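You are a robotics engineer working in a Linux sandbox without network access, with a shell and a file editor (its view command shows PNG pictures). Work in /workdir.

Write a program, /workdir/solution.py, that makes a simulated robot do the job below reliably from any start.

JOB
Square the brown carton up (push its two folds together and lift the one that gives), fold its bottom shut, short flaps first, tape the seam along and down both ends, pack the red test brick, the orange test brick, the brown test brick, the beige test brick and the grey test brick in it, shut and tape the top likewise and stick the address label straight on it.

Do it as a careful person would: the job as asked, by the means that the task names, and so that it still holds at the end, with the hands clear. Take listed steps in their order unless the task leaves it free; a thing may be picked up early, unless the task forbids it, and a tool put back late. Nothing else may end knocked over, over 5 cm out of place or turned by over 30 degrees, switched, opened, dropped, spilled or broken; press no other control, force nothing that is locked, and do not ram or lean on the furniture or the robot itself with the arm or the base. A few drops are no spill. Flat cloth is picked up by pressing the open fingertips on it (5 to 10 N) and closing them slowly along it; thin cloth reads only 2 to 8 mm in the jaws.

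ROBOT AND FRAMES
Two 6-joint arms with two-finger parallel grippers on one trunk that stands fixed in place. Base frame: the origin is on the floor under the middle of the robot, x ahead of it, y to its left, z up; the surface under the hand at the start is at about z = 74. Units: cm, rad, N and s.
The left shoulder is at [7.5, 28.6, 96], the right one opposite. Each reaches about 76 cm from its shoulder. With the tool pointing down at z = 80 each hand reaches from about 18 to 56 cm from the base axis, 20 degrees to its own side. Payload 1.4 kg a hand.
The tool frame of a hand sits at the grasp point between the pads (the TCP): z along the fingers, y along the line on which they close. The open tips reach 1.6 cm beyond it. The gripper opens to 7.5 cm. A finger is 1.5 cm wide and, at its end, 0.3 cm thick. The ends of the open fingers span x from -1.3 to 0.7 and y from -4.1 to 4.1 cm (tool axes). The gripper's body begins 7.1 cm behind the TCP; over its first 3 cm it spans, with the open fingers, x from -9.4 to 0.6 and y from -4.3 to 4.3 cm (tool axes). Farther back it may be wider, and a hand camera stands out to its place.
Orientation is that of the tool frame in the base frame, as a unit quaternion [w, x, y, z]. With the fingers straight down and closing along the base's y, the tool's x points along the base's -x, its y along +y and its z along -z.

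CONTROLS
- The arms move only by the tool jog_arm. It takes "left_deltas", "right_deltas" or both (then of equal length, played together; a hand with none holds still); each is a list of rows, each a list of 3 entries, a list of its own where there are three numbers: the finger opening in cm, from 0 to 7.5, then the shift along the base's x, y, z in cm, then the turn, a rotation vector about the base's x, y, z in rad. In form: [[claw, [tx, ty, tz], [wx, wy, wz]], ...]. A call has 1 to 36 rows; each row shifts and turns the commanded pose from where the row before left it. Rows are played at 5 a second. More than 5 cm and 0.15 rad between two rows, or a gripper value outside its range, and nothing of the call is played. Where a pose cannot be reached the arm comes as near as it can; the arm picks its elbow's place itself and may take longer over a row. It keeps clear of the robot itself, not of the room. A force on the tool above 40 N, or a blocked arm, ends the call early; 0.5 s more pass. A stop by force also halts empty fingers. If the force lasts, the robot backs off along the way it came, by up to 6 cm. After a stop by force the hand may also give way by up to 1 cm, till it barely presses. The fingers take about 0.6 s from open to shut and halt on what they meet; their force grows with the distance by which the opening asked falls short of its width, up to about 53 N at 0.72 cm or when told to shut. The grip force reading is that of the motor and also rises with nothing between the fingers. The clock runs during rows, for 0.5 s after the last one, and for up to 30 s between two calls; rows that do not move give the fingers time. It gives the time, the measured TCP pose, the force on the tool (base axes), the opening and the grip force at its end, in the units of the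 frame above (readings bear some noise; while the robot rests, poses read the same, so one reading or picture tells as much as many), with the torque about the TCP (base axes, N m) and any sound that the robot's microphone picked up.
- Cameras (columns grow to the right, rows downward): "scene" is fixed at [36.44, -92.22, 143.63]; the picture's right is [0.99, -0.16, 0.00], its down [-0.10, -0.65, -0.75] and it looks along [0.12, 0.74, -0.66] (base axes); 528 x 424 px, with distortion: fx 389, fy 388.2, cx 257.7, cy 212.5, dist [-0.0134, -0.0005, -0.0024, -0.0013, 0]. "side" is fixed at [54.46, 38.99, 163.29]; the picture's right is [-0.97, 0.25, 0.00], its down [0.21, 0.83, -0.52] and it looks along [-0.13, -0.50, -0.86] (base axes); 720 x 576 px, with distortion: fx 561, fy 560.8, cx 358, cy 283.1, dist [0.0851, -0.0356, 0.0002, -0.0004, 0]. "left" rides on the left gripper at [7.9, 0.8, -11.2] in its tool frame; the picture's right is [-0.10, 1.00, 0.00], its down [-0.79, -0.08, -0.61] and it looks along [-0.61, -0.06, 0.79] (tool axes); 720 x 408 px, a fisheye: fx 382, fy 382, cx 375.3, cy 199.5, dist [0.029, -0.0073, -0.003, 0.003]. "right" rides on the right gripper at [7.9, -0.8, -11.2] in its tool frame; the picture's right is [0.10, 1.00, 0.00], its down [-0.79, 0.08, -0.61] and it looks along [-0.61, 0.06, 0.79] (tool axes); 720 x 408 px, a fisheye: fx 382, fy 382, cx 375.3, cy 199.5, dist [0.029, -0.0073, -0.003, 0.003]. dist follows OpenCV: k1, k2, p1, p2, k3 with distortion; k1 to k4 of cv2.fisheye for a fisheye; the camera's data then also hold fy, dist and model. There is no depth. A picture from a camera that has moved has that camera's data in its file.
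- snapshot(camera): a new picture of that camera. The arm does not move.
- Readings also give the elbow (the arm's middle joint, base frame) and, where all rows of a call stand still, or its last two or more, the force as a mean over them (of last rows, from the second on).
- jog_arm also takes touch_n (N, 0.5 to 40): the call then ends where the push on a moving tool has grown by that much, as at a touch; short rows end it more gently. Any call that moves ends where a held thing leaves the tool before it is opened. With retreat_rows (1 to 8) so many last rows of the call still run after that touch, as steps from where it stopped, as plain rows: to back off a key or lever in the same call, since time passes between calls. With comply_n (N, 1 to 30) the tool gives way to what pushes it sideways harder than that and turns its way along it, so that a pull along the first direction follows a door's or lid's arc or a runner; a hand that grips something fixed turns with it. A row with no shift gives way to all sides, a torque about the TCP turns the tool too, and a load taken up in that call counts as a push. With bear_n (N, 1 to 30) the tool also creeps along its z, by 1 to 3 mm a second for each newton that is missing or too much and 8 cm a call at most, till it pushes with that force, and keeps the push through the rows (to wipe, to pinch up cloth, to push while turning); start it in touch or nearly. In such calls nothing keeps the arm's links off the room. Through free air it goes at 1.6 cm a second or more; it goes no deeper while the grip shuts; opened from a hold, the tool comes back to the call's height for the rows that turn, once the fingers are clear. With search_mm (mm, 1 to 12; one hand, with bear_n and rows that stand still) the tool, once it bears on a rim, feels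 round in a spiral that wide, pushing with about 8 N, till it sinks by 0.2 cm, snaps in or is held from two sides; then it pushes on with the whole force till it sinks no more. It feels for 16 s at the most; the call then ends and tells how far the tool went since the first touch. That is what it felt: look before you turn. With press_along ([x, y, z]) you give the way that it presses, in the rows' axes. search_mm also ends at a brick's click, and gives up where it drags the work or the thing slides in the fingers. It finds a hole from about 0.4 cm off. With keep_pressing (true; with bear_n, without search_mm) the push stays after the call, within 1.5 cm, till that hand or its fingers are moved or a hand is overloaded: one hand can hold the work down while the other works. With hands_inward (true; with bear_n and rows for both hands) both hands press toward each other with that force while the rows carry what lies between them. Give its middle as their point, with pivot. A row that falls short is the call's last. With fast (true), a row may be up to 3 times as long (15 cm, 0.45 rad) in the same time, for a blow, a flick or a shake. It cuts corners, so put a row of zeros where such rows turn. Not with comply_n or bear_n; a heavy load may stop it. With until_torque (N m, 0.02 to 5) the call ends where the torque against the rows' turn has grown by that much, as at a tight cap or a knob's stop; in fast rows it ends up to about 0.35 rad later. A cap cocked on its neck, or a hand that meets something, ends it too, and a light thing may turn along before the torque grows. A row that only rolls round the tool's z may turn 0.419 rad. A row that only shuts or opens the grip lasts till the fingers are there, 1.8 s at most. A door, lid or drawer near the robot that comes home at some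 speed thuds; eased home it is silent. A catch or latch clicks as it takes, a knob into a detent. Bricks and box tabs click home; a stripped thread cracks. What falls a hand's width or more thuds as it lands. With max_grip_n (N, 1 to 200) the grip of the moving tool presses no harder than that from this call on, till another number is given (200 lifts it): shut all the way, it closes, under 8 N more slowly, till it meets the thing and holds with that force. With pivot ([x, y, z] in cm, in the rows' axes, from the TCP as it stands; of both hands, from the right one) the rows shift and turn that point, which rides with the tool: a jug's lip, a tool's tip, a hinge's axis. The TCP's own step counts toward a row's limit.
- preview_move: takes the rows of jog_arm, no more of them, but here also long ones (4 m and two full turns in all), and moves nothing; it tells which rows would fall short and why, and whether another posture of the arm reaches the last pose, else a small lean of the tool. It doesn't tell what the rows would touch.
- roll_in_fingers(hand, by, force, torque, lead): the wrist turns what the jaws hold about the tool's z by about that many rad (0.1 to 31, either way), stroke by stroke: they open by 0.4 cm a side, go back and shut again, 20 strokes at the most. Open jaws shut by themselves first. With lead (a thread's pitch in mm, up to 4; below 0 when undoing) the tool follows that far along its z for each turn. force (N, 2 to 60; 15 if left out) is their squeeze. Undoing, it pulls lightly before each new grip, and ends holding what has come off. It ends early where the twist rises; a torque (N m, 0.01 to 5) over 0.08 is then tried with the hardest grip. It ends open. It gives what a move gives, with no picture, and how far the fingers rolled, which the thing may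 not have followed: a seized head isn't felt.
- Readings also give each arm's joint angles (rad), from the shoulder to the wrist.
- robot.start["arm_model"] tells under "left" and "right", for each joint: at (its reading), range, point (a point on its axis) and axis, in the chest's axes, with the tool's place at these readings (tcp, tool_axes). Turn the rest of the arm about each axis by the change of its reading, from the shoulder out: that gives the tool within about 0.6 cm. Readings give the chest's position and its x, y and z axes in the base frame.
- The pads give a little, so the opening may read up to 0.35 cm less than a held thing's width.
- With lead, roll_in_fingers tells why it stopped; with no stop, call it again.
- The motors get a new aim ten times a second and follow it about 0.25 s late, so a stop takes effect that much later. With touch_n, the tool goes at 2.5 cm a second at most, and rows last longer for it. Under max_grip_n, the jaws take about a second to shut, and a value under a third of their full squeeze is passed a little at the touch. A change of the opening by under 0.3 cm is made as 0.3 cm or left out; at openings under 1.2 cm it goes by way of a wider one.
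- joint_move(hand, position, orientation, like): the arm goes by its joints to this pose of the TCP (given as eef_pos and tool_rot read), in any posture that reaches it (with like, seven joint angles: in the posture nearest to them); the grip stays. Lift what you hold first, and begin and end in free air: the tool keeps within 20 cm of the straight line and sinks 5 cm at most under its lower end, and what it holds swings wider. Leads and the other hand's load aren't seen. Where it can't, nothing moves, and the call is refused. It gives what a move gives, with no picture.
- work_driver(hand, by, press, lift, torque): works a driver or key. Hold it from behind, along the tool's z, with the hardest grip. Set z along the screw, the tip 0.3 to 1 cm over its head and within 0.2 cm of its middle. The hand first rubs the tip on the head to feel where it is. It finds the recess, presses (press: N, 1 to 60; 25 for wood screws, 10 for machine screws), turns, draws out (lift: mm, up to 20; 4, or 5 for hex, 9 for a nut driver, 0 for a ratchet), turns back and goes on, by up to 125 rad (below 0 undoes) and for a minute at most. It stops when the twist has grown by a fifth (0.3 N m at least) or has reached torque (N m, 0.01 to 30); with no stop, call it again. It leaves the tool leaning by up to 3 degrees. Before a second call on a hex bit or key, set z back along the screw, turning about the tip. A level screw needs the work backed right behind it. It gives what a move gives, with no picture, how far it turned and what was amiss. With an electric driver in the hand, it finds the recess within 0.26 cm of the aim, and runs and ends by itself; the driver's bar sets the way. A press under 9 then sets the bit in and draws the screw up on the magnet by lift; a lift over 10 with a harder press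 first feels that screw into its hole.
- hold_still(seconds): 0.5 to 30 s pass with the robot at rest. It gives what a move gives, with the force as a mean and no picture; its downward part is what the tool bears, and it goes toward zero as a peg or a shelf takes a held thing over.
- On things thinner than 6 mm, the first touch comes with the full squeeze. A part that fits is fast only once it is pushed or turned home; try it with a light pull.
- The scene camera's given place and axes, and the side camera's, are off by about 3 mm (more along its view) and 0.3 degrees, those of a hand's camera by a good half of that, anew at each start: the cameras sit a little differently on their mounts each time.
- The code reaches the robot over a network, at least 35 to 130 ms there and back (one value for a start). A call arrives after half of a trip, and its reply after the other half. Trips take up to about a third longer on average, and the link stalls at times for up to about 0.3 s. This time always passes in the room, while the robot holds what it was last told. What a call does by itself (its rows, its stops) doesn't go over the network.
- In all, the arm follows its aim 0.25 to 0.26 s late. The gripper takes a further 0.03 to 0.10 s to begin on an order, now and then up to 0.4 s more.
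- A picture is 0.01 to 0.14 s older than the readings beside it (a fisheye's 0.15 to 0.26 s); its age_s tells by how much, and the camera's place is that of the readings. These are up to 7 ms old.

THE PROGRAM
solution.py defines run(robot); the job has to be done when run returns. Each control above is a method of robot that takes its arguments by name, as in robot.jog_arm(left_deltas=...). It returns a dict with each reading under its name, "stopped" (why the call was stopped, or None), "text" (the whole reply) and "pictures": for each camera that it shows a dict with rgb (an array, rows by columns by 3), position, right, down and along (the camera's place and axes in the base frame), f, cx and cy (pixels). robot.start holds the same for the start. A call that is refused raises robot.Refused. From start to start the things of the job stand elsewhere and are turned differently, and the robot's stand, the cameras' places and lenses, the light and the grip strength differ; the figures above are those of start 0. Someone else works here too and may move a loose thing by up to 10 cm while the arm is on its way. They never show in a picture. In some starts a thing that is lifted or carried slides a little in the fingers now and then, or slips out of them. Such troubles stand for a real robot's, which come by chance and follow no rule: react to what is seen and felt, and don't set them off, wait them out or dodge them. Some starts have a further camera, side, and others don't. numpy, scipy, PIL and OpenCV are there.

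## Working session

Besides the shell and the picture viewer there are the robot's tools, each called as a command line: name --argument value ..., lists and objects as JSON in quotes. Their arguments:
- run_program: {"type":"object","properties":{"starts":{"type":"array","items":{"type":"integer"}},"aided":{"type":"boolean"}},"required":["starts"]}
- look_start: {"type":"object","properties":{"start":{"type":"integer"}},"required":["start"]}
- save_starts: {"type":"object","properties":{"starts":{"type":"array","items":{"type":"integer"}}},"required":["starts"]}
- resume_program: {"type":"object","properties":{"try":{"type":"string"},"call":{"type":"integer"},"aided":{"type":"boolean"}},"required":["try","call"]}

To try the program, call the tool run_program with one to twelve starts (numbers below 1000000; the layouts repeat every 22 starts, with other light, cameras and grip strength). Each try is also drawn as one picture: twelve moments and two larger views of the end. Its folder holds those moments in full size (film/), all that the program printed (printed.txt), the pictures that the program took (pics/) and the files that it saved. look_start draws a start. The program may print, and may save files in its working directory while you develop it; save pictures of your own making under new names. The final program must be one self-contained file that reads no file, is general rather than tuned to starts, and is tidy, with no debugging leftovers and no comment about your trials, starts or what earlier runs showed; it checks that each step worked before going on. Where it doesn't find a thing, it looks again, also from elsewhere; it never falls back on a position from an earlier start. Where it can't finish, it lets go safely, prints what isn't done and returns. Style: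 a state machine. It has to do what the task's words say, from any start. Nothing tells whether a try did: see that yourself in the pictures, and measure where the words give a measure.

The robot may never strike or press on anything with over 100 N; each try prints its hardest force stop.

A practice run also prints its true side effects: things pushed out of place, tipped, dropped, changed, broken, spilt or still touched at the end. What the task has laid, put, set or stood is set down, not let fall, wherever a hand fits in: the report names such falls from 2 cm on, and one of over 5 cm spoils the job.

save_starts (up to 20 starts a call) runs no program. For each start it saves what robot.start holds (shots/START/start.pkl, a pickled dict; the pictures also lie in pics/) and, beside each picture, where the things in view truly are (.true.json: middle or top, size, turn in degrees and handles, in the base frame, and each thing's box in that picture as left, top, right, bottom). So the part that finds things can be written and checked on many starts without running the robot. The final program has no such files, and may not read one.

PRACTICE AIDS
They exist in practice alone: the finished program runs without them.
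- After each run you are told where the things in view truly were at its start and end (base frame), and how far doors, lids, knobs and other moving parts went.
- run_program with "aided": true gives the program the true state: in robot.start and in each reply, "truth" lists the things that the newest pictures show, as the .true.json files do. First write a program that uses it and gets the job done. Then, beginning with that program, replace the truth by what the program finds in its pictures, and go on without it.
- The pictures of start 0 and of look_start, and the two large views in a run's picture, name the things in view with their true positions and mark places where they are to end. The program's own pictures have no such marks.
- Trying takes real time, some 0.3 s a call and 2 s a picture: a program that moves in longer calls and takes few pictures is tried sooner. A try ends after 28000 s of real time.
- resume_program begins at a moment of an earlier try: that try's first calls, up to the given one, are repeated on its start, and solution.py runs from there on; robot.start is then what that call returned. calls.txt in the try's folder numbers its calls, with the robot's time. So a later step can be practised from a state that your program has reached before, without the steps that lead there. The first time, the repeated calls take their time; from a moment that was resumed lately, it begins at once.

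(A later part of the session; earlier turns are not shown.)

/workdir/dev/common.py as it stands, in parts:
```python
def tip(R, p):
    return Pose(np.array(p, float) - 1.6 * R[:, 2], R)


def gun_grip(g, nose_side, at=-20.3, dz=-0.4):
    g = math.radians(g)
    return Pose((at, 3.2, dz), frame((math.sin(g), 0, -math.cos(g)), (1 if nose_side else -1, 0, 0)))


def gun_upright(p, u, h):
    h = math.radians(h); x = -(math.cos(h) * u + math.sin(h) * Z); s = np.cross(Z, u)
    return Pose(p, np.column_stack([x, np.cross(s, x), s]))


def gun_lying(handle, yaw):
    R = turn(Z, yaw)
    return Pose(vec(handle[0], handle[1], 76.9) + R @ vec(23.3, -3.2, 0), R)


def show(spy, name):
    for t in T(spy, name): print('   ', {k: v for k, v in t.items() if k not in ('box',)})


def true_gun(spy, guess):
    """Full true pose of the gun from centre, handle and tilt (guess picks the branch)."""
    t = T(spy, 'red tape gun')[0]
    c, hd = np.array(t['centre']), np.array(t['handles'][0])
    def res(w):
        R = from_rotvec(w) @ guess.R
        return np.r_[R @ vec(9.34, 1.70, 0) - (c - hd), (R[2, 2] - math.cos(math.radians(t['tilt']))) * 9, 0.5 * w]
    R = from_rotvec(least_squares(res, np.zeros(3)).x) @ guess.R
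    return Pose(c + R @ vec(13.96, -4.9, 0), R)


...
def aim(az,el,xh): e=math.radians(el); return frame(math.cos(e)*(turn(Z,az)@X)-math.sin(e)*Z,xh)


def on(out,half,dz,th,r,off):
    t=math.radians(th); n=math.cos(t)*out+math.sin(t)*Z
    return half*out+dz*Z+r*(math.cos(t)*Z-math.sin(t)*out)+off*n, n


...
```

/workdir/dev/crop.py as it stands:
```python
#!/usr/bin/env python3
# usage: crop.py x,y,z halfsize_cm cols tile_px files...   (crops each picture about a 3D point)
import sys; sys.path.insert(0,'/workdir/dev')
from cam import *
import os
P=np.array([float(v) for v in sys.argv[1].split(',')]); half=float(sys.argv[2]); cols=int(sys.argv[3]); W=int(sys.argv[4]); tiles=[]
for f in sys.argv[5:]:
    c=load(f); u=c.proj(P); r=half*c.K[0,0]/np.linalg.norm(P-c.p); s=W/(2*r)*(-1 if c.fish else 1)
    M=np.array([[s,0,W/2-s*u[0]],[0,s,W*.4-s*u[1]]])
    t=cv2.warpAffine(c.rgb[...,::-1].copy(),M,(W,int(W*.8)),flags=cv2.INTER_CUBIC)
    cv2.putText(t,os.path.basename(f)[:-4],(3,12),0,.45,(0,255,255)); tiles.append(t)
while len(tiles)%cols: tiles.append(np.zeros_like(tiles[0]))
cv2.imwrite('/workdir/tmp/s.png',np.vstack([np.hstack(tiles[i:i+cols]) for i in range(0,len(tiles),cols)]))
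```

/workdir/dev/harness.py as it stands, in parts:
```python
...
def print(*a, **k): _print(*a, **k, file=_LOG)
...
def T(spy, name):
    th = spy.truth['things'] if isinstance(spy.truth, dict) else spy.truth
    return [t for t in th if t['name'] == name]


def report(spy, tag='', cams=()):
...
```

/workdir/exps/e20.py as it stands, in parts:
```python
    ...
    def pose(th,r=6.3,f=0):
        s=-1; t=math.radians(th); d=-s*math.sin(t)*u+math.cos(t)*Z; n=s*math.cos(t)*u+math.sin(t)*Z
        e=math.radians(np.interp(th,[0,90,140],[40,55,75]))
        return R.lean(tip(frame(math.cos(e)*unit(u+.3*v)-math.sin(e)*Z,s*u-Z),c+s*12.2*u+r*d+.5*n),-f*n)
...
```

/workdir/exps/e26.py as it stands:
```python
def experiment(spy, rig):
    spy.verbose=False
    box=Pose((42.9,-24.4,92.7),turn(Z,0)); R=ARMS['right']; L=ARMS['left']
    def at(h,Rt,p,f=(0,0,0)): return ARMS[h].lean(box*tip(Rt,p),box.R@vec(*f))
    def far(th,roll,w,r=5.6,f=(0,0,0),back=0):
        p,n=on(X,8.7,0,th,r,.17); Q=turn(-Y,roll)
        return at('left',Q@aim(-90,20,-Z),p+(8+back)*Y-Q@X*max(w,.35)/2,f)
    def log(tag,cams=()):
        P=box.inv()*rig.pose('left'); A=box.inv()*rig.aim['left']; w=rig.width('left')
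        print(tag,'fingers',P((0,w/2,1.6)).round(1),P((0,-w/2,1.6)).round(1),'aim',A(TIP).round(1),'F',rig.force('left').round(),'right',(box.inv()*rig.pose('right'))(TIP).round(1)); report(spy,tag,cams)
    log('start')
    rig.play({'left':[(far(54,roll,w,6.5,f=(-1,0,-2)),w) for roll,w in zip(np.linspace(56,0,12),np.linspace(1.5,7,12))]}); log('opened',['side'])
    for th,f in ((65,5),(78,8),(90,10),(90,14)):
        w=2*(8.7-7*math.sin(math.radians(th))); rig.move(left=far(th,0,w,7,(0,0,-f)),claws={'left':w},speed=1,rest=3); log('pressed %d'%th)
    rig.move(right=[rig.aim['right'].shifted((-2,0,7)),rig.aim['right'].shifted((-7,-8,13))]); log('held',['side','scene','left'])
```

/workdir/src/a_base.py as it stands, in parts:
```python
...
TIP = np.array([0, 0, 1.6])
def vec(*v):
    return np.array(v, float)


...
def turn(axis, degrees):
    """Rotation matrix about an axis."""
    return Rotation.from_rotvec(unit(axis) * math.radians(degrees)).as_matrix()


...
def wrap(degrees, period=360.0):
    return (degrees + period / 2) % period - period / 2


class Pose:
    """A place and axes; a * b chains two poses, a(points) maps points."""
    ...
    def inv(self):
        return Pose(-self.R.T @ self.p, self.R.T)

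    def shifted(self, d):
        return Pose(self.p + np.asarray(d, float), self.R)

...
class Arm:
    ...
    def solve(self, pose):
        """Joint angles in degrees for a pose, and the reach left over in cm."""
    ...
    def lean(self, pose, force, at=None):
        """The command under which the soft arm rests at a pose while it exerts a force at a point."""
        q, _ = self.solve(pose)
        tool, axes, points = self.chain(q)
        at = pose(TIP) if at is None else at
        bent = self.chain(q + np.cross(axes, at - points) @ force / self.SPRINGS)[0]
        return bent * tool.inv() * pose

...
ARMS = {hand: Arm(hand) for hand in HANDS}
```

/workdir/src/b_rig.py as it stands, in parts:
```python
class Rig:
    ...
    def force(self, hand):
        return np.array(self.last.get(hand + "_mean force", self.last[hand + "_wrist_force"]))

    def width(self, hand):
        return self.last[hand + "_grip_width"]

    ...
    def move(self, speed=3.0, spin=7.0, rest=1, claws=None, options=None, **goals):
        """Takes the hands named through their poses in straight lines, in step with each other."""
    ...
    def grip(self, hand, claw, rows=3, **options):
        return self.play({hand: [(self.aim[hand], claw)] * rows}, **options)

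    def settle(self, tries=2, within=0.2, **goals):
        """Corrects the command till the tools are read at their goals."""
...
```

```bash
cd /workdir; dev/x 29 109 <<'E'
def experiment(spy, rig):
    spy.verbose=False
    box=Pose((43.1,-24.4,92.7),turn(Z,0)); R=ARMS['right']; L=ARMS['left']
    def at(h,Rt,p,f=(0,0,0)): return ARMS[h].lean(box*tip(Rt,p),box.R@vec(*f))
    W=4.0
    def far(th,el,r=7,f=(0,0,0),dv=0):
        p,n=on(X,8.7,0,th,r,.17)
        return at('left',aim(-90,el,-Z),p+8*Y+(dv-W/2)*X,f)
    def log(tag,cams=()):
        P=box.inv()*rig.pose('left'); A=box.inv()*rig.aim['left']; w=rig.width('left')
        print(tag,'fingers',P((0,w/2,1.6)).round(1),P((0,-w/2,1.6)).round(1),'aim',A(TIP).round(1),'F',rig.force('left').round(),'right',(box.inv()*rig.pose('right'))(TIP).round(1)); report(spy,tag,cams)
    log('start')
    rig.move(left=far(0,20),claws={'left':W},speed=.5,rest=2); log('opened')
    for th,el,f in ((30,25,(-3,0,-2)),(55,32,(-3,0,-4)),(75,38,(-2,0,-7)),(90,40,(-1,0,-9))):
        rig.move(left=far(th,el,7,f),speed=1,rest=3); log('pressed %d'%th)
    rig.move(left=far(90,40,7,(0,0,-13)),speed=1,rest=3); log('13 N')
    rig.move(right=[rig.aim['right'].shifted((-2,0,7)),rig.aim['right'].shifted((-7,-8,13))]); log('held',['side','scene','left'])
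    G=gun_lying((39.5,-56.9),10); A=gun_grip(20,False); B=gun_grip(15,True,at=-19.3)
    rig.move(right=[Pose((33,-48,103),rig.aim['right'].R),(G*A).shifted([0,0,14]),(G*A).shifted([0,0,6])],claws={'right':5.5}); rig.settle(right=(G*A).shifted([0,0,6]))
    rig.move(right=rig.aim['right'].shifted([0,0,-6]),speed=1.5); rig.settle(right=G*A)
    rig.grip('right',0)
    rig.move(right=rig.aim['right'].shifted([0,0,4]),speed=1,rest=2)
    S=gun_lying((37,-66),50)
    rig.move(right=(S*A).shifted([0,0,4]),speed=2,spin=5)
    rig.move(right=(S*A).shifted([0,0,0.3]),speed=1,rest=2); rig.settle(right=S*A)
    rig.grip('right',5.5)
    rig.move(right=rig.aim['right'].shifted([0,0,9]))
    report(spy,'staged',['right']); show(spy,'red tape gun')
    t=T(spy,'red tape gun')[0]; S=gun_lying(t['handles'][0],t['yaw'] if abs(wrap(t['yaw']-60))<90 else t['yaw']+180)
    print(ARMS['right'].solve(S*A),ARMS['right'].solve(S*B))
    up=(S*B).shifted([0,0,9])
    mid=Pose(up.p,turn(Z,-90)@(S*gun_grip(0,False)).R)
    rig.move(right=[mid,up],spin=8); rig.settle(right=up)
    rig.move(right=rig.aim['right'].shifted([0,0,-9]),speed=1.5); rig.settle(right=S*B)
    rig.grip('right',0)
    rig.move(right=rig.aim['right'].shifted([0,0,6]),speed=1,rest=2)
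    log('liftB',['right','side','scene']); show(spy,'red tape gun')
E
```

```text
built e27
```

resume_program --try "029_start4" --call 109 --aided true

```text
start 4: the program ran to its end; ended at 439 s after 36 calls; force stops 0; side effects: carton back is still touched; carton back bottom is still touched; carton gun is still touched; carton left bottom is still touched; picture: runs/031_start4/film.png
truly, at the start (base frame, cm): brown carton middle [47.0, -11.5, 74.2], turned -90.0 degrees; test brick middle [41.1, 32.6, 75.6], turned -29.0 degrees; brown carton inside top [42.5, -11.5, 82.8], turned -90.0 degrees; test brick middle [56.7, 25.4, 75.6], turned 179.0 degrees; test brick middle [41.7, 8.1, 75.6], turned 173.0 degrees; test brick middle [36.0, 24.0, 75.6], turned 2.0 degrees; test brick middle [38.1, 16.0, 75.6], turned 20.0 degrees; address label middle [58.5, 13.0, 81.5], turned -90.0 degrees; brown carton left bottom flap middle [38.0, -8.0, 74.9], turned to 0.0 degrees (shut 90.0, open 0.0); brown carton front bottom flap middle [37.6, -11.5, 74.2], turned to 0.0 degrees (shut 90.0, open 0.0); brown carton left wall middle [47.0, -8.0, 74.9], turned to 2.0 degrees (shut 90.0, open 0.0); brown carton back bottom flap middle [37.6, -28.5, 75.2], turned to 0.0 degrees (shut 90.0, open 0.0); brown carton right bottom flap middle [38.0, -32.0, 74.5], turned to -0.0 degrees (shut 90.0, open 0.0); brown carton left top flap middle [56.0, -8.0, 74.9], turned to 0.0 degrees (shut 90.0, open 0.0); brown carton back wall middle [47.0, -28.5, 75.2], turned to 178.0 degrees (shut 90.0, open 0.0); label feeder middle [61.1, 13.0, 77.7], turned -90.0 degrees
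truly, at the end (base frame, cm): brown carton middle [31.2, -25.3, 87.5], turned -81.0 degrees; test brick middle [41.1, 32.6, 75.6], turned -29.0 degrees; brown carton inside top [39.8, -24.0, 92.0], turned -81.0 degrees; test brick middle [56.7, 25.4, 75.6], turned 179.0 degrees; test brick middle [41.7, 8.1, 75.6], turned 173.0 degrees; test brick middle [36.0, 24.0, 75.6], turned 2.0 degrees; test brick middle [38.1, 16.0, 75.6], turned 20.0 degrees; address label middle [58.5, 13.0, 81.5], turned -90.0 degrees; red tape gun middle [41.6, -57.2, 79.3], turned 48.0 degrees; brown carton left bottom flap middle [38.4, -15.3, 89.3], turned to 133.3 degrees (shut 90.0, open 0.0); brown carton left wall middle [38.0, -12.2, 87.6], turned to 88.3 degrees (shut 90.0, open 0.0); brown carton back wall middle [48.5, -23.2, 87.6], turned to 91.7 degrees (shut 90.0, open 0.0); brown carton back bottom flap middle [48.4, -23.2, 97.0], turned to -0.1 degrees (shut 90.0, open 0.0); brown carton left top flap middle [38.1, -12.2, 78.6], turned to -0.0 degrees (shut 90.0, open 0.0); brown carton front bottom flap middle [34.6, -24.8, 95.2], turned to 53.0 degrees (shut 90.0, open 0.0); brown carton back top flap middle [49.0, -23.1, 78.3], turned to -6.6 degrees (shut 90.0, open 0.0)
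truly, parts that move: brown carton left bottom flap turns from 90 (shut) to 0 (open) degrees: 0 at the start, 0 to 133.3 on the way, 133.3 at the end; brown carton front bottom flap turns from 90 (shut) to 0 (open) degrees: 0 at the start, 0 to 90.3 on the way, 53 at the end; brown carton left wall turns from 90 (shut) to 0 (open) degrees: 2 at the start, 2 to 88.4 on the way, 88.3 at the end; brown carton back bottom flap turns from 90 (shut) to 0 (open) degrees: 0 at the start, -3.4 to 11.7 on the way, -0.1 at the end; brown carton right bottom flap turns from 90 (shut) to 0 (open) degrees: -0 at the start, -0 to 90 on the way, 90 at the end; brown carton left top flap turns from 90 (shut) to 0 (open) degrees: 0 at the start, 0 to 0 on the way, -0 at the end; brown carton back wall turns from 90 (shut) to 0 (open) degrees: 178 at the start, 91.6 to 178 on the way, 91.7 at the end; brown carton right wall turns from 90 (shut) to 0 (open) degrees: 87.7 at the start, 87.7 to 87.9 on the way, 87.9 at the end
```

```bash
cd /workdir; dev/o 260; d=$(dev/l); ls $d/pics/*.png | tail -7; tail -1 $d/calls.txt; python3 dev/crop.py 43,-30,90 28 2 500 $(ls $d/pics/*.png | tail -7 | sed -n '1p;3p;6p;7p')
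```

```text
start fingers [8.8 8.1 4.9] [8.6 8.2 4.9] aim [7.6 8.2 3.8] F [ 9. -4.  4.] right [-4.1  3.8  1. ]
   TRUE start kbf -1; kw 92; fbf 90; ftf 3; lbf 90; lw 88; rbf 90; rw 88; carton [34.4, -24.4, 87.6] yaw -90.0 tilt 90
opened fingers [9.  7.9 5.8] [5.  7.9 5.8] aim [6.9 8.  7. ] F [10. -6.  1.] right [-4.1  3.8  1. ]
   TRUE opened kbf -0; kw 92; fbf 90; ftf 3; lbf 90; lw 88; rbf 90; rw 88; carton [34.4, -24.4, 87.6] yaw -90.0 tilt 90
pressed 30 fingers [7.3 8.2 5.7] [3.2 8.1 5.6] aim [0.9 8.  4.1] F [14. -6.  2.] right [-4.6  3.8  0.8]
   TRUE pressed 30 kbf 9; kw 92; fbf 90; ftf 7; lbf 90; lw 88; rbf 90; rw 88; carton [34.0, -24.4, 87.6] yaw -89.0 tilt 90
pressed 55 fingers [6.3 8.2 5.2] [2.3 8.  4.7] aim [-1.9  8.8  0.6] F [10. -2.  3.] right [-5.   3.8  0.8]
   TRUE pressed 55 kbf 12; kw 92; fbf 90; ftf 10; lbf 90; lw 88; rbf 90; rw 88; carton [33.5, -24.4, 87.5] yaw -89.0 tilt 90
#113 t389 jog l p[ 48.8 -15.1  99. ] F[2. 4. 5.] w3.98 stopped in row 8 (left hand): the arm was blocked (hand on something outside); the commanded pose is now the measured one
pressed 75 fingers [8.  8.2 5.9] [4.1 7.8 5. ] aim [6.1 8.  5.4] F [2. 4. 5.] right [-4.6  3.9  1.5]
   TRUE pressed 75 kbf 4; kw 92; fbf 85; ftf 5; lbf 90; lw 88; rbf 90; rw 88; carton [34.0, -24.4, 87.6] yaw -89.0 tilt 89
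#114 t393 jog l p[ 46.4 -14.2  94.9] F[2. 5. 9.] w3.98 stopped in row 18 (left hand): the arm was blocked (hand on something outside); the commanded pose is now the measured one
pressed 90 fingers [5.5 9.1 1.4] [1.6 8.8 1. ] aim [3.5 9.  1.2] F [2. 5. 9.] right [-5.   3.9  1.5]
   TRUE pressed 90 kbf 1; kw 92; fbf 86; ftf 5; lbf 92; ltf -0; lw 88; rbf 90; carton [32.5, -25.1, 87.6] yaw -81.0 tilt 90
13 N fingers [ 4.1 10.  -1.5] [ 0.1  9.7 -1.6] aim [-3.4 12.9 -8.9] F [ 4.  1. 11.] right [-5.4  3.9  1.4]
   TRUE 13 N kbf 1; ktf -4; kw 92; fbf 87; lbf 133; ltf -0; lw 88; rbf 90; carton [31.8, -25.2, 87.6] yaw -81.0 tilt 90
held fingers [ 4.   9.9 -1.5] [-0.   9.7 -1.6] aim [-3.4 12.9 -8.9] F [ 4.  1. 12.] right [-12.3  -4.3  13.5]
   TRUE held kbf 1; ktf -5; kw 92; fbf 53; lbf 133; ltf -0; lw 88; rbf 90; carton [31.7, -25.3, 87.6] yaw -81.0 tilt 90
   TRUE staged kbf 0; ktf -6; kw 92; fbf 53; lbf 133; ltf -0; lw 88; carton [31.3, -25.3, 87.5] yaw -81.0 tilt 90; pe gun [42.3, -57.0, 76.9] yaw 49.0 tilt 0
    {'name': 'red tape gun', 'centre': [42.3, -57.0, 76.9], 'size': [30.7, 12.5, 5.8], 'yaw': 49.0, 'tilt': 0, 'foot_top_z': [74.0, 79.8], 'handles': [[37.5, -65.2, 76.9]]}
(array([-46.43,  56.43,  69.62,  55.92,  70.09, -95.77]), 6.009733699736721) (array([-53.57,  61.51,  65.07,  56.76,  75.37,  77.  ]), 5.085573869150565)
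liftB fingers [ 3.6  9.8 -1.6] [-0.4  9.6 -1.7] aim [-3.4 12.9 -8.9] F [ 3.  2. 11.] right [ -3.6 -37.5 -15.1]
   TRUE liftB kbf -0; ktf -7; kw 92; fbf 53; lbf 133; ltf -0; lw 88; carton [31.2, -25.3, 87.5] yaw -81.0 tilt 90; pe gun [41.6, -57.2, 79.3] yaw 48.0 tilt 4
    {'name': 'red tape gun', 'centre': [41.6, -57.2, 79.3], 'size': [30.7, 12.5, 5.8], 'yaw': 48.0, 'tilt': 4, 'foot_top_z': [75.4, 83.3], 'handles': [[36.7, -65.3, 79.6]]}
/workdir/runs/031_start4//pics/160_side.png
/workdir/runs/031_start4//pics/161_scene.png
/workdir/runs/031_start4//pics/162_left.png
/workdir/runs/031_start4//pics/178_right.png
/workdir/runs/031_start4//pics/187_right.png
/workdir/runs/031_start4//pics/188_side.png
/workdir/runs/031_start4//pics/189_scene.png
145 439.4 s snapshot
```

View /workdir/tmp/s.png

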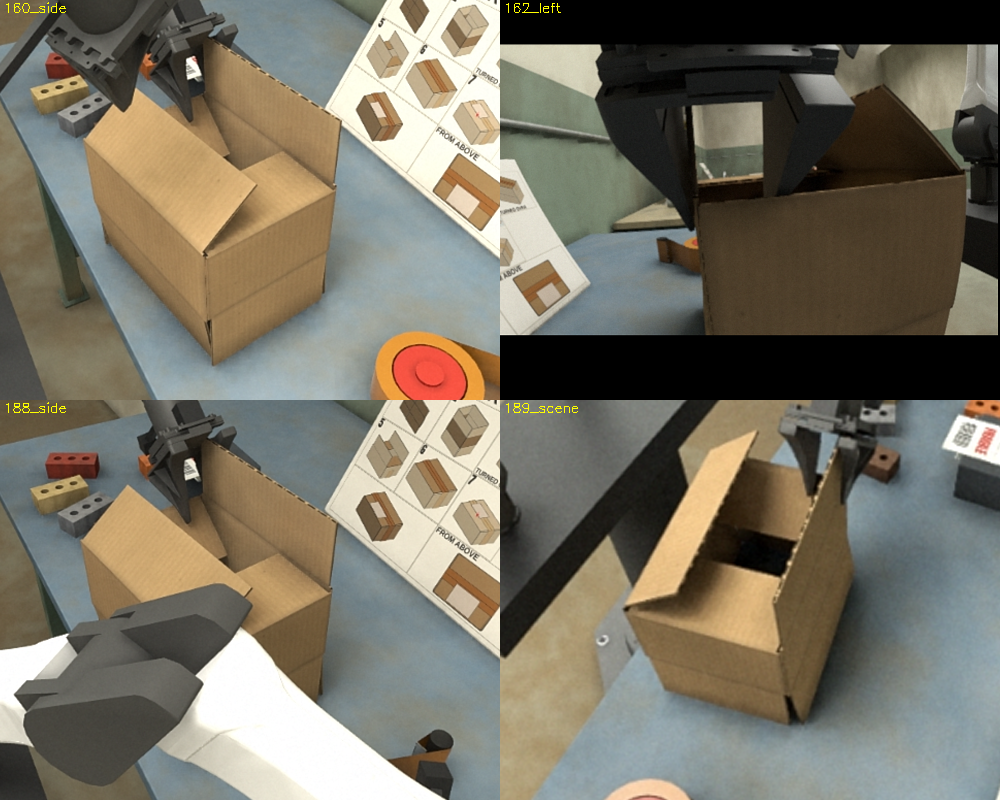

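```bash
cd /workdir
cat >> dev/common.py <<'E'


def fetch_gun(spy,rig,handle=(39.5,-56.9),yaw=10):
    G=gun_lying(handle,yaw); A=gun_grip(20,False); B=gun_grip(15,True,at=-19.3)
    rig.move(right=[(G*A).shifted([0,0,14]),(G*A).shifted([0,0,6])],claws={'right':5.5}); rig.settle(right=(G*A).shifted([0,0,6]))
    rig.move(right=rig.aim['right'].shifted([0,0,-6]),speed=1.5); rig.settle(right=G*A)
    rig.grip('right',0)
    rig.move(right=rig.aim['right'].shifted([0,0,4]),speed=1,rest=2)
    S=gun_lying((37,-66),50)
    rig.move(right=(S*A).shifted([0,0,4]),speed=2,spin=5)
    rig.move(right=(S*A).shifted([0,0,0.3]),speed=1,rest=2); rig.settle(right=S*A)
    rig.grip('right',5.5)
    rig.move(right=rig.aim['right'].shifted([0,0,9]))
    report(spy,'staged',['right'])
    t=T(spy,'red tape gun')[0]; S=gun_lying(t['handles'][0],t['yaw'] if abs(wrap(t['yaw']-60))<90 else t['yaw']+180)
    up=(S*B).shifted([0,0,9])
    mid=Pose(up.p,turn(Z,-90)@(S*gun_grip(0,False)).R)
    rig.move(right=[mid,up],spin=8); rig.settle(right=up)
    rig.move(right=rig.aim['right'].shifted([0,0,-9]),speed=1.5); rig.settle(right=S*B)
    rig.grip('right',0)
    rig.move(right=rig.aim['right'].shifted([0,0,6]),speed=1,rest=2)
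E
dev/x 30 118 <<'E'
def experiment(spy, rig):
    spy.verbose=False
    box=Pose((43.6,-24.4,92.7),turn(Z,1)); R=ARMS['right']; L=ARMS['left']
    def at(h,Rt,p,f=(0,0,0)): return ARMS[h].lean(box*tip(Rt,p),box.R@vec(*f))
    def log(tag,cams=()):
        P=box.inv()*rig.pose('left'); A=box.inv()*rig.aim['left']; w=rig.width('left')
        print(tag,'fingers',P((0,w/2,1.6)).round(1),P((0,-w/2,1.6)).round(1),'aim',A(TIP).round(1),'F',rig.force('left').round()); report(spy,tag,cams)
    RL=aim(-90,38,-Z)
    rig.move(left=rig.aim['left'].shifted(5*Z))
    rig.move(left=at('left',RL,(0,8,7.5)),claws={'left':7.5}); rig.settle(left=at('left',RL,(0,8,7.5))); log('above')
    fix=np.zeros(3)
    for th,f in ((58,2),(68,6),(80,9),(90,11)):
        w=max(2*(8.7-7*math.sin(math.radians(th))),3.6); p=vec(0,8,7*math.cos(math.radians(th))+.2)
        rig.move(left=at('left',RL,p+fix,(0,0,-f)),claws={'left':w},speed=1,rest=3); log('pressed %d'%th)
        fix[0]-=(box.inv()*rig.pose('left'))(TIP)[0]
    log('held',['side','left'])
    rig.move(right=Pose((33,-48,103),rig.aim['right'].R)); fetch_gun(spy,rig)
    B=gun_grip(15,True,at=-19.3); u=box.R[:,1]
    def P(s,z,h): return gun_upright(box((0,s,z)),u,h)*B
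    rig.move(right=rig.aim['right'].shifted(12*Z))
    rig.move(right=P(-20,-3,100),spin=5); rig.settle(right=P(-20,-3,100))
    log('upright',['right','side','scene']); show(spy,'red tape gun'); print('true roller',box.inv()(true_gun(spy,rig.pose('right')*B.inv()).p),'read',(box.inv()*rig.pose('right')*B.inv()).p)
E
```

```text
built e28
```

resume_program --try "030_start4" --call 118 --aided true

```text
start 4: the program ran to its end; ended at 463 s after 41 calls; force stops 0; side effects: carton back is still touched; carton left bottom is still touched; carton gun is still touched; carton back bottom is still touched; picture: runs/032_start4/film.png
truly, at the start (base frame, cm): brown carton middle [47.0, -11.5, 74.2], turned -90.0 degrees; test brick middle [41.1, 32.6, 75.6], turned -29.0 degrees; brown carton inside top [42.5, -11.5, 82.8], turned -90.0 degrees; test brick middle [56.7, 25.4, 75.6], turned 179.0 degrees; test brick middle [41.7, 8.1, 75.6], turned 173.0 degrees; test brick middle [36.0, 24.0, 75.6], turned 2.0 degrees; test brick middle [38.1, 16.0, 75.6], turned 20.0 degrees; address label middle [58.5, 13.0, 81.5], turned -90.0 degrees; brown carton left bottom flap middle [38.0, -8.0, 74.9], turned to 0.0 degrees (shut 90.0, open 0.0); brown carton front bottom flap middle [37.6, -11.5, 74.2], turned to 0.0 degrees (shut 90.0, open 0.0); brown carton left wall middle [47.0, -8.0, 74.9], turned to 2.0 degrees (shut 90.0, open 0.0); brown carton back bottom flap middle [37.6, -28.5, 75.2], turned to 0.0 degrees (shut 90.0, open 0.0); brown carton right bottom flap middle [38.0, -32.0, 74.5], turned to -0.0 degrees (shut 90.0, open 0.0); brown carton left top flap middle [56.0, -8.0, 74.9], turned to 0.0 degrees (shut 90.0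, open 0.0); brown carton back wall middle [47.0, -28.5, 75.2], turned to 178.0 degrees (shut 90.0, open 0.0); label feeder middle [61.1, 13.0, 77.7], turned -90.0 degrees
truly, at the end (base frame, cm): brown carton middle [28.6, -23.8, 87.6], turned -87.0 degrees; test brick middle [41.1, 32.6, 75.6], turned -29.0 degrees; brown carton inside top [37.2, -23.5, 92.1], turned -87.0 degrees; test brick middle [56.7, 25.4, 75.6], turned 179.0 degrees; test brick middle [41.7, 8.1, 75.6], turned 173.0 degrees; test brick middle [36.0, 24.0, 75.6], turned 2.0 degrees; test brick middle [38.1, 16.0, 75.6], turned 20.0 degrees; address label middle [58.5, 13.0, 81.5], turned -90.0 degrees; red tape gun middle [44.3, -51.5, 102.3], turned 83.0 degrees; brown carton left bottom flap middle [36.8, -15.7, 91.1], turned to 107.1 degrees (shut 90.0, open 0.0); brown carton left wall middle [36.7, -11.6, 87.6], turned to 87.7 degrees (shut 90.0, open 0.0); brown carton back bottom flap middle [44.1, -23.8, 96.6], turned to 24.6 degrees (shut 90.0, open 0.0); brown carton back wall middle [45.9, -23.7, 87.6], turned to 92.3 degrees (shut 90.0, open 0.0); brown carton front bottom flap middle [32.0, -23.7, 95.3], turned to 52.8 degrees (shut 90.0, open 0.0); brown carton left top flap middle [36.7, -11.6, 78.7], turned to -0.0 degrees (shut 90.0, open 0.0); brown carton back top flap middle [46.0, -23.7, 78.3], turned to -0.3 degrees (shut 90.0, open 0.0)
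truly, parts that move: brown carton left bottom flap turns from 90 (shut) to 0 (open) degrees: 0 at the start, 0 to 116.5 on the way, 107.1 at the end; brown carton front bottom flap turns from 90 (shut) to 0 (open) degrees: 0 at the start, 0 to 90.3 on the way, 52.8 at the end; brown carton left wall turns from 90 (shut) to 0 (open) degrees: 2 at the start, 2 to 90.3 on the way, 87.7 at the end; brown carton back bottom flap turns from 90 (shut) to 0 (open) degrees: 0 at the start, 0 to 70 on the way, 24.6 at the end; brown carton right bottom flap turns from 90 (shut) to 0 (open) degrees: -0 at the start, -0 to 90 on the way, 89.6 at the end; brown carton left top flap turns from 90 (shut) to 0 (open) degrees: 0 at the start, 0 to 0 on the way, -0 at the end; brown carton back wall turns from 90 (shut) to 0 (open) degrees: 178 at the start, 89.7 to 178 on the way, 92.3 at the end; brown carton front top flap turns from 90 (shut) to 0 (open) degrees: 3.7 at the start, 0.6 to 5.6 on the way, 0.6 at the end
```

```bash
cd /workdir; dev/o 260; d=$(dev/l); ls $d/pics/*.png | tail -6; tail -1 $d/calls.txt; python3 dev/crop.py 43,-33,94 24 2 500 $(ls $d/pics/*.png | tail -6 | sed -n '2p;4p;5p;6p')
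```

```text
above fingers [3.7 7.9 7.1] [-3.7  7.9  7.1] aim [ 1.   7.3 10. ] F [ 7. -6.  2.]
   TRUE above kbf 40; kw 92; fbf 53; lbf 89; ltf -0; lw 88; rbf 90; rw 88; carton [33.5, -24.5, 87.6] yaw -86.0 tilt 90
pressed 58 fingers [2.2 8.5 2.3] [-3.3  8.3  2.6] aim [-0.3  8.6  2.3] F [ 2. -2.  4.]
   TRUE pressed 58 kbf 43; ktf 0; kw 92; fbf 53; lbf 89; ltf -0; lw 88; rbf 90; carton [31.0, -25.6, 87.6] yaw -79.0 tilt 90
pressed 68 fingers [2.1 8.4 2.7] [-2.2  8.3  2.8] aim [-0.6  9.9 -1.8] F [-3.  3.  9.]
   TRUE pressed 68 kbf 35; ktf -0; kw 92; fbf 53; lbf 89; ltf -0; lw 88; rbf 90; carton [30.8, -25.6, 87.6] yaw -80.0 tilt 90
#125 t409 jog l p[ 44.3 -14.8  94. ] F[0. 0. 0.] w3.66 stopped in row 3 (left hand): the held thing left the tool; the commanded pose is now the measured one
pressed 80 fingers [2.7 8.4 0.2] [-0.9  8.2  0.3] aim [0.9 8.3 0.2] F [0. 0. 0.]
   TRUE pressed 80 kbf 22; ktf -1; kw 92; fbf 53; lbf 100; ltf -0; lw 88; rbf 90; carton [29.4, -24.7, 87.6] yaw -85.0 tilt 90
pressed 90 fingers [ 1.7  9.  -0.9] [-1.9  9.  -0.9] aim [-2.9 12.1 -7.8] F [ 4. -3. 11.]
   TRUE pressed 90 kbf 24; ktf -2; kw 92; fbf 53; lbf 116; ltf -0; lw 88; rbf 90; carton [28.3, -24.0, 87.7] yaw -87.0 tilt 90
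held fingers [ 1.7  9.  -0.9] [-1.9  9.  -0.9] aim [-2.9 12.1 -7.8] F [ 4. -3. 11.]
   TRUE held kbf 24; ktf -2; kw 92; fbf 53; lbf 116; ltf -0; lw 88; rbf 90; carton [28.3, -24.0, 87.7] yaw -87.0 tilt 90
#130 t416 jog r p[ 39.2 -49.7 100.7] F[ 1. -0. -0.] w5.54 stopped in row 3 (left hand): the held thing left the tool; the commanded pose is now the measured one
   TRUE staged kbf 25; ktf -0; kw 92; fbf 53; lbf 107; ltf -0; lw 88; carton [28.6, -23.9, 87.6] yaw -88.0 tilt 90; pe gun [42.0, -57.9, 76.9] yaw 47.0 tilt 0
upright fingers [ 2.3  8.6 -0.1] [-1.3  8.5 -0.2] aim [-2.9 12.1 -7.8] F [0. 0. 0.]
   TRUE upright kbf 25; ktf -0; kw 92; fbf 53; lbf 107; ltf -0; lw 88; carton [28.6, -23.8, 87.6] yaw -87.0 tilt 90; pe gun [44.3, -51.5, 102.3] yaw 83.0 tilt 92
    {'name': 'red tape gun', 'centre': [44.3, -51.5, 102.3], 'size': [30.7, 12.5, 5.8], 'yaw': 83.0, 'tilt': 92, 'foot_top_z': [85.8, 118.8], 'handles': [[43.9, -52.1, 111.8]]}
true roller [  1.1  -19.01  -2.75] read [  0.09 -19.89  -3.17]
/workdir/runs/032_start4//pics/172_side.png
/workdir/runs/032_start4//pics/173_left.png
/workdir/runs/032_start4//pics/190_right.png
/workdir/runs/032_start4//pics/204_right.png
/workdir/runs/032_start4//pics/205_side.png
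/workdir/runs/032_start4//pics/206_scene.png
159 462.8 s snapshot
```

View /workdir/tmp/s.png

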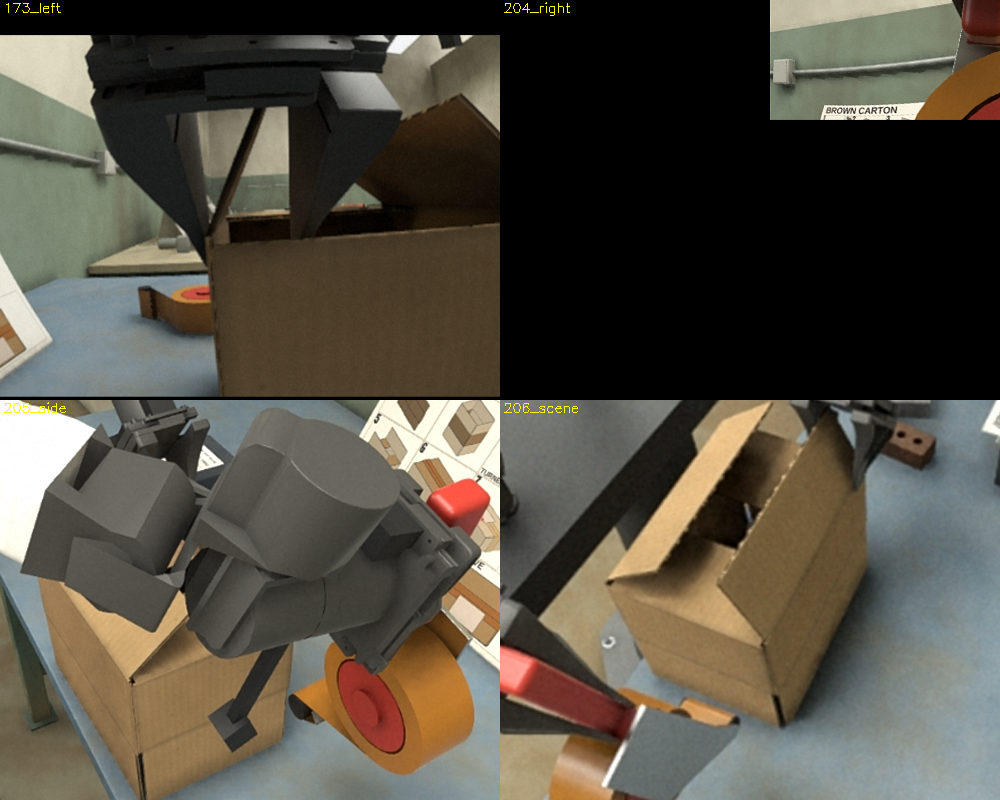

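```bash
cd /workdir; dev/x 32 159 <<'E'
def experiment(spy, rig):
    spy.verbose=True
    box=Pose((37.2,-23.5,92.7),turn(Z,3)); R=ARMS['right']; L=ARMS['left']
    B=gun_grip(15,True,at=-19.3); u=box.R[:,1]
    rig.aim['left']=rig.pose('left')
    rig.move(left=[rig.aim['left'].shifted(8*Y+2*Z),box*tip(aim(-90,25,-Z),(0,16,0)),box*tip(aim(-90,25,-Z),(0,12.3,-4))],claws={'left':7.5})
    def P(s,z,h,f=(0,0,0)):
        G=gun_upright(box((-1,s,z)),u,h); return R.lean(G*B,box.R@vec(*f),G.p)
    def log(tag,cams=()):
        report(spy,tag,cams); G=rig.pose('right')*B.inv(); print('   roller true',box.inv()(true_gun(spy,G).p).round(1),'read',box.inv()(G.p).round(1))
    rig.move(right=P(-17,-6,100)); log('near',['scene'])
    rig.move(right=P(-14.4,-6,100,(0,8,0)),speed=.7,rest=3); log('pressed',['scene','right'])
    rig.move(right=P(-14.4,-2,100,(0,8,1)),speed=.5,rest=3); log('rolled',['scene'])
    rig.move(right=P(-18,1,100),speed=.7,rest=3); log('off',['scene','side'])
    rig.move(right=P(-22,6,100),speed=.7,rest=3); log('off',['scene','side'])
    print([t['name'] for t in spy.truth])
E
```

```text
built e29
```

resume_program --try "032_start4" --call 159 --aided true

```text
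start 4: the program ran to its end; ended at 484 s after 14 calls; force stops 0; side effects: carton left is still touched; carton gun is still touched; picture: runs/033_start4/film.png
truly, at the start (base frame, cm): brown carton middle [47.0, -11.5, 74.2], turned -90.0 degrees; test brick middle [41.1, 32.6, 75.6], turned -29.0 degrees; brown carton inside top [42.5, -11.5, 82.8], turned -90.0 degrees; test brick middle [56.7, 25.4, 75.6], turned 179.0 degrees; test brick middle [41.7, 8.1, 75.6], turned 173.0 degrees; test brick middle [36.0, 24.0, 75.6], turned 2.0 degrees; test brick middle [38.1, 16.0, 75.6], turned 20.0 degrees; address label middle [58.5, 13.0, 81.5], turned -90.0 degrees; brown carton left bottom flap middle [38.0, -8.0, 74.9], turned to 0.0 degrees (shut 90.0, open 0.0); brown carton front bottom flap middle [37.6, -11.5, 74.2], turned to 0.0 degrees (shut 90.0, open 0.0); brown carton left wall middle [47.0, -8.0, 74.9], turned to 2.0 degrees (shut 90.0, open 0.0); brown carton back bottom flap middle [37.6, -28.5, 75.2], turned to 0.0 degrees (shut 90.0, open 0.0); brown carton right bottom flap middle [38.0, -32.0, 74.5], turned to -0.0 degrees (shut 90.0, open 0.0); brown carton left top flap middle [56.0, -8.0, 74.9], turned to 0.0 degrees (shut 90.0, open 0.0); brown carton back wall middle [47.0, -28.5, 75.2], turned to 178.0 degrees (shut 90.0, open 0.0); label feeder middle [61.1, 13.0, 77.7], turned -90.0 degrees
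truly, at the end (base frame, cm): brown carton middle [29.2, -22.6, 87.6], turned -85.0 degrees; test brick middle [41.1, 32.6, 75.6], turned -29.0 degrees; brown carton inside top [37.8, -21.8, 92.1], turned -85.0 degrees; test brick middle [56.7, 25.4, 75.6], turned 179.0 degrees; test brick middle [41.7, 8.1, 75.6], turned 173.0 degrees; test brick middle [36.0, 24.0, 75.6], turned 2.0 degrees; test brick middle [38.1, 16.0, 75.6], turned 20.0 degrees; address label middle [58.5, 13.0, 81.5], turned -90.0 degrees; brown carton left wall middle [36.8, -10.0, 87.6], turned to 87.7 degrees (shut 90.0, open 0.0); brown carton left bottom flap middle [37.0, -14.3, 92.4], turned to 89.2 degrees (shut 90.0, open 0.0); red tape gun middle [37.2, -51.8, 108.6], turned 86.0 degrees; brown carton left top flap middle [36.8, -10.0, 78.7], turned to -0.0 degrees (shut 90.0, open 0.0); brown carton front bottom flap middle [32.6, -22.3, 95.3], turned to 52.7 degrees (shut 90.0, open 0.0); brown carton back wall middle [46.5, -21.7, 87.6], turned to 92.3 degrees (shut 90.0, open 0.0); brown carton back bottom flap middle [44.3, -21.9, 96.4], turned to 30.7 degrees (shut 90.0, open 0.0); brown carton front top flap middle [29.2, -22.6, 78.3], turned to -0.3 degrees (shut 90.0, open 0.0)
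truly, parts that move: brown carton left bottom flap turns from 90 (shut) to 0 (open) degrees: 0 at the start, 0 to 116.5 on the way, 89.2 at the end; brown carton front bottom flap turns from 90 (shut) to 0 (open) degrees: 0 at the start, 0 to 53.4 on the way, 52.7 at the end; brown carton left wall turns from 90 (shut) to 0 (open) degrees: 2 at the start, 2 to 87.9 on the way, 87.7 at the end; brown carton back bottom flap turns from 90 (shut) to 0 (open) degrees: 0 at the start, 0 to 57.7 on the way, 30.7 at the end; brown carton right bottom flap turns from 90 (shut) to 0 (open) degrees: -0 at the start, -0 to 90 on the way, 89.5 at the end; brown carton left top flap turns from 90 (shut) to 0 (open) degrees: 0 at the start, 0 to 0 on the way, -0 at the end; brown carton back wall turns from 90 (shut) to 0 (open) degrees: 178 at the start, 92.1 to 178 on the way, 92.3 at the end; brown carton back top flap turns from 90 (shut) to 0 (open) degrees: 2.8 at the start, -2.2 to 2.8 on the way, -0.5 at the end
```

```bash
cd /workdir; dev/o 260; d=$(dev/l); ls $d/pics/*.png | tail -8; tail -1 $d/calls.txt; python3 dev/crop.py 38,-38,90 14 3 400 $(ls $d/pics/*.png | tail -8 | sed -n '2p;4p;5p;6p;7p;8p')
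```

```text
   TRUE near kbf 31; kw 92; fbf 53; lbf 89; ltf -0; lw 88; rw 88; carton [28.7, -22.6, 87.6] yaw -86.0 tilt 90; pe gun [36.8, -46.4, 96.4] yaw 93.0 tilt 90
   roller true [ -1.8 -14.   -8.1] read [ -2.6 -15.7  -7.9]
   TRUE pressed kw 92; fbf 53; lbf 89; ltf -0; lw 88; rbf 90; rw 88; carton [29.1, -22.6, 87.6] yaw -85.0 tilt 90; pe gun [36.7, -44.4, 97.1] yaw 89.0 tilt 91
   roller true [ -0.9 -12.5  -7.8] read [ -2.8 -13.1  -7.5]
   TRUE rolled kbf 31; kw 92; fbf 53; ftf -0; lbf 89; ltf -0; lw 88; carton [29.2, -22.5, 87.7] yaw -85.0 tilt 90; pe gun [36.7, -44.3, 100.1] yaw 89.0 tilt 91
   roller true [ -1.5 -12.3  -4.7] read [ -2.8 -12.8  -4.3]
   TRUE off kbf 31; kw 92; fbf 53; ftf -0; lbf 89; ltf -0; lw 88; carton [29.2, -22.6, 87.6] yaw -85.0 tilt 90; pe gun [36.8, -47.3, 103.4] yaw 89.0 tilt 91
   roller true [ -1.4 -15.   -1.2] read [ -2.7 -16.5  -1. ]
   TRUE off kbf 31; kw 92; fbf 53; ftf -0; lbf 89; ltf -0; lw 88; carton [29.2, -22.6, 87.6] yaw -85.0 tilt 90; pe gun [37.2, -51.8, 108.6] yaw 86.0 tilt 91
   roller true [ -0.7 -19.5   4. ] read [ -2.4 -21.1   4.2]
['brown carton', 'test brick', 'brown carton inside', 'test brick', 'test brick', 'test brick', 'test brick', 'address label', 'brown carton left wall', 'brown carton left bottom flap', 'red tape gun', 'brown carton left top flap', 'brown carton front bottom f
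/workdir/runs/033_start4//pics/210_scene.png
/workdir/runs/033_start4//pics/212_scene.png
/workdir/runs/033_start4//pics/213_right.png
/workdir/runs/033_start4//pics/215_scene.png
/workdir/runs/033_start4//pics/217_scene.png
/workdir/runs/033_start4//pics/218_side.png
/workdir/runs/033_start4//pics/220_scene.png
/workdir/runs/033_start4//pics/221_side.png
173 483.5 s snapshot
```

View /workdir/tmp/s.png

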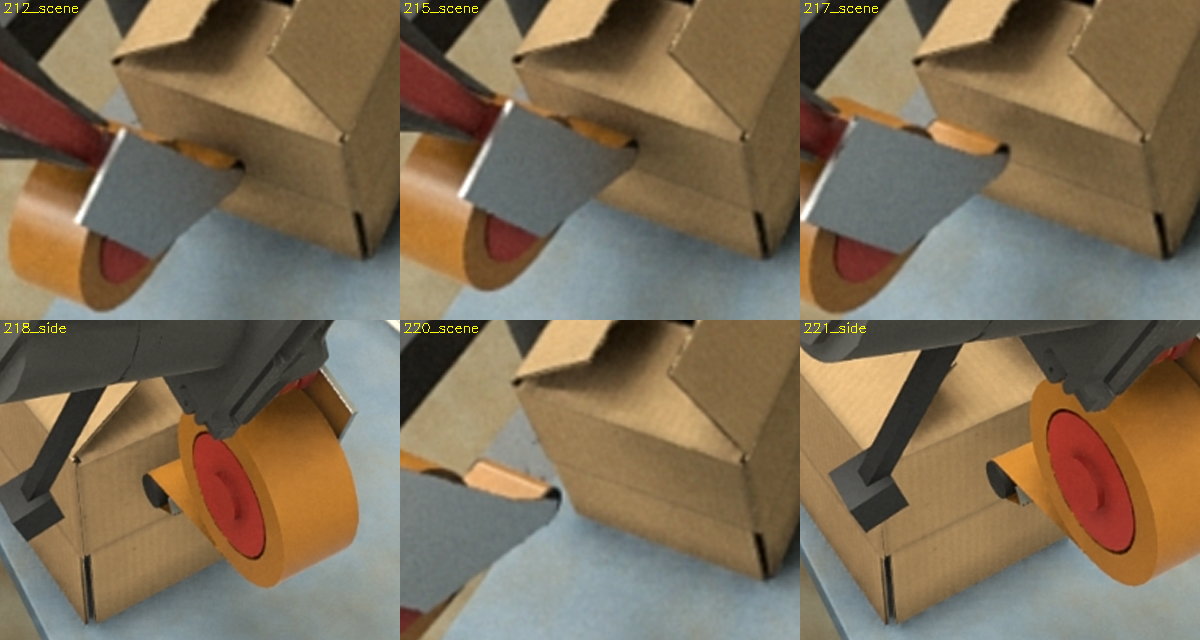

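```bash
cd /workdir; dev/x 33 173 <<'E'
def experiment(spy, rig):
    spy.verbose=True
    box=Pose((37.8,-21.8,92.7),turn(Z,5)); R=ARMS['right']; L=ARMS['left']
    B=gun_grip(15,True,at=-19.3); u=box.R[:,1]
    rig.move(left=L.lean(box*tip(aim(-90,25,-Z),(0,12.3,-4)),-3*u))
    def P(s,z,h,f=(0,0,0)):
        G=gun_upright(box((0,s,z)),u,h); return R.lean(G*B,box.R@vec(*f),G.p)
    def log(tag,cams=()):
        report(spy,tag,cams); G=rig.pose('right')*B.inv(); print('   roller true',box.inv()(true_gun(spy,G).p).round(1),'read',box.inv()(G.p).round(1))
    rig.move(right=P(-17,-4,105)); log('near',['scene'])
    rig.move(right=P(-14,-4,105,(0,14,0)),left=L.lean(box*tip(aim(-90,25,-Z),(0,12.3,-4)),-10*u),speed=.7,rest=3); log('pressed',['scene','side'])
    rig.move(right=P(-14,-1,105,(0,14,3)),speed=.5,rest=3); log('rolled',['scene'])
    rig.move(right=P(-17,2,105),left=L.lean(box*tip(aim(-90,25,-Z),(0,12.3,-4)),-1*u),speed=.7,rest=3); log('off',['scene'])
    rig.move(right=P(-21,6,105),speed=.7,rest=3); log('off',['scene','side'])
E
```

```text
built e30
```

resume_program --try "033_start4" --call 173 --aided true

```text
start 4: the program ran to its end; ended at 504 s after 13 calls; force stops 0; side effects: carton left is still touched; carton gun is still touched; picture: runs/034_start4/film.png
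truly, at the start (base frame, cm): brown carton middle [47.0, -11.5, 74.2], turned -90.0 degrees; test brick middle [41.1, 32.6, 75.6], turned -29.0 degrees; brown carton inside top [42.5, -11.5, 82.8], turned -90.0 degrees; test brick middle [56.7, 25.4, 75.6], turned 179.0 degrees; test brick middle [41.7, 8.1, 75.6], turned 173.0 degrees; test brick middle [36.0, 24.0, 75.6], turned 2.0 degrees; test brick middle [38.1, 16.0, 75.6], turned 20.0 degrees; address label middle [58.5, 13.0, 81.5], turned -90.0 degrees; brown carton left bottom flap middle [38.0, -8.0, 74.9], turned to 0.0 degrees (shut 90.0, open 0.0); brown carton front bottom flap middle [37.6, -11.5, 74.2], turned to 0.0 degrees (shut 90.0, open 0.0); brown carton left wall middle [47.0, -8.0, 74.9], turned to 2.0 degrees (shut 90.0, open 0.0); brown carton back bottom flap middle [37.6, -28.5, 75.2], turned to 0.0 degrees (shut 90.0, open 0.0); brown carton right bottom flap middle [38.0, -32.0, 74.5], turned to -0.0 degrees (shut 90.0, open 0.0); brown carton left top flap middle [56.0, -8.0, 74.9], turned to 0.0 degrees (shut 90.0, open 0.0); brown carton back wall middle [47.0, -28.5, 75.2], turned to 178.0 degrees (shut 90.0, open 0.0); label feeder middle [61.1, 13.0, 77.7], turned -90.0 degrees
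truly, at the end (base frame, cm): brown carton middle [30.1, -21.8, 87.6], turned -83.0 degrees; test brick middle [41.1, 32.6, 75.6], turned -29.0 degrees; brown carton inside top [38.7, -20.8, 92.1], turned -83.0 degrees; test brick middle [56.7, 25.4, 75.6], turned 179.0 degrees; test brick middle [41.7, 8.1, 75.6], turned 173.0 degrees; test brick middle [36.0, 24.0, 75.6], turned 2.0 degrees; test brick middle [38.1, 16.0, 75.6], turned 20.0 degrees; address label middle [58.5, 13.0, 81.5], turned -90.0 degrees; brown carton left wall middle [37.3, -9.0, 87.6], turned to 87.7 degrees (shut 90.0, open 0.0); brown carton left bottom flap middle [37.7, -13.3, 92.4], turned to 89.1 degrees (shut 90.0, open 0.0); red tape gun middle [40.1, -50.1, 107.9], turned 87.0 degrees; brown carton left top flap middle [37.3, -9.0, 78.7], turned to -0.0 degrees (shut 90.0, open 0.0); brown carton front bottom flap middle [33.5, -21.4, 95.3], turned to 52.7 degrees (shut 90.0, open 0.0); brown carton back wall middle [47.4, -20.4, 87.6], turned to 92.3 degrees (shut 90.0, open 0.0); brown carton back bottom flap middle [45.2, -20.6, 96.4], turned to 30.7 degrees (shut 90.0, open 0.0); brown carton front top flap middle [30.1, -21.8, 78.3], turned to -0.2 degrees (shut 90.0, open 0.0)
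truly, parts that move: brown carton left bottom flap turns from 90 (shut) to 0 (open) degrees: 0 at the start, 0 to 107.1 on the way, 89.1 at the end; brown carton front bottom flap turns from 90 (shut) to 0 (open) degrees: 0 at the start, 0 to 52.8 on the way, 52.7 at the end; brown carton left wall turns from 90 (shut) to 0 (open) degrees: 2 at the start, 2 to 87.9 on the way, 87.7 at the end; brown carton back bottom flap turns from 90 (shut) to 0 (open) degrees: 0 at the start, 0 to 30.7 on the way, 30.7 at the end; brown carton right bottom flap turns from 90 (shut) to 0 (open) degrees: -0 at the start, -0 to 89.5 on the way, 89.5 at the end; brown carton left top flap turns from 90 (shut) to 0 (open) degrees: 0 at the start, 0 to 0 on the way, -0 at the end; brown carton back wall turns from 90 (shut) to 0 (open) degrees: 178 at the start, 92.1 to 178 on the way, 92.3 at the end; brown carton back top flap turns from 90 (shut) to 0 (open) degrees: -0.5 at the start, -0.5 to -0.5 on the way, -0.5 at the end
```

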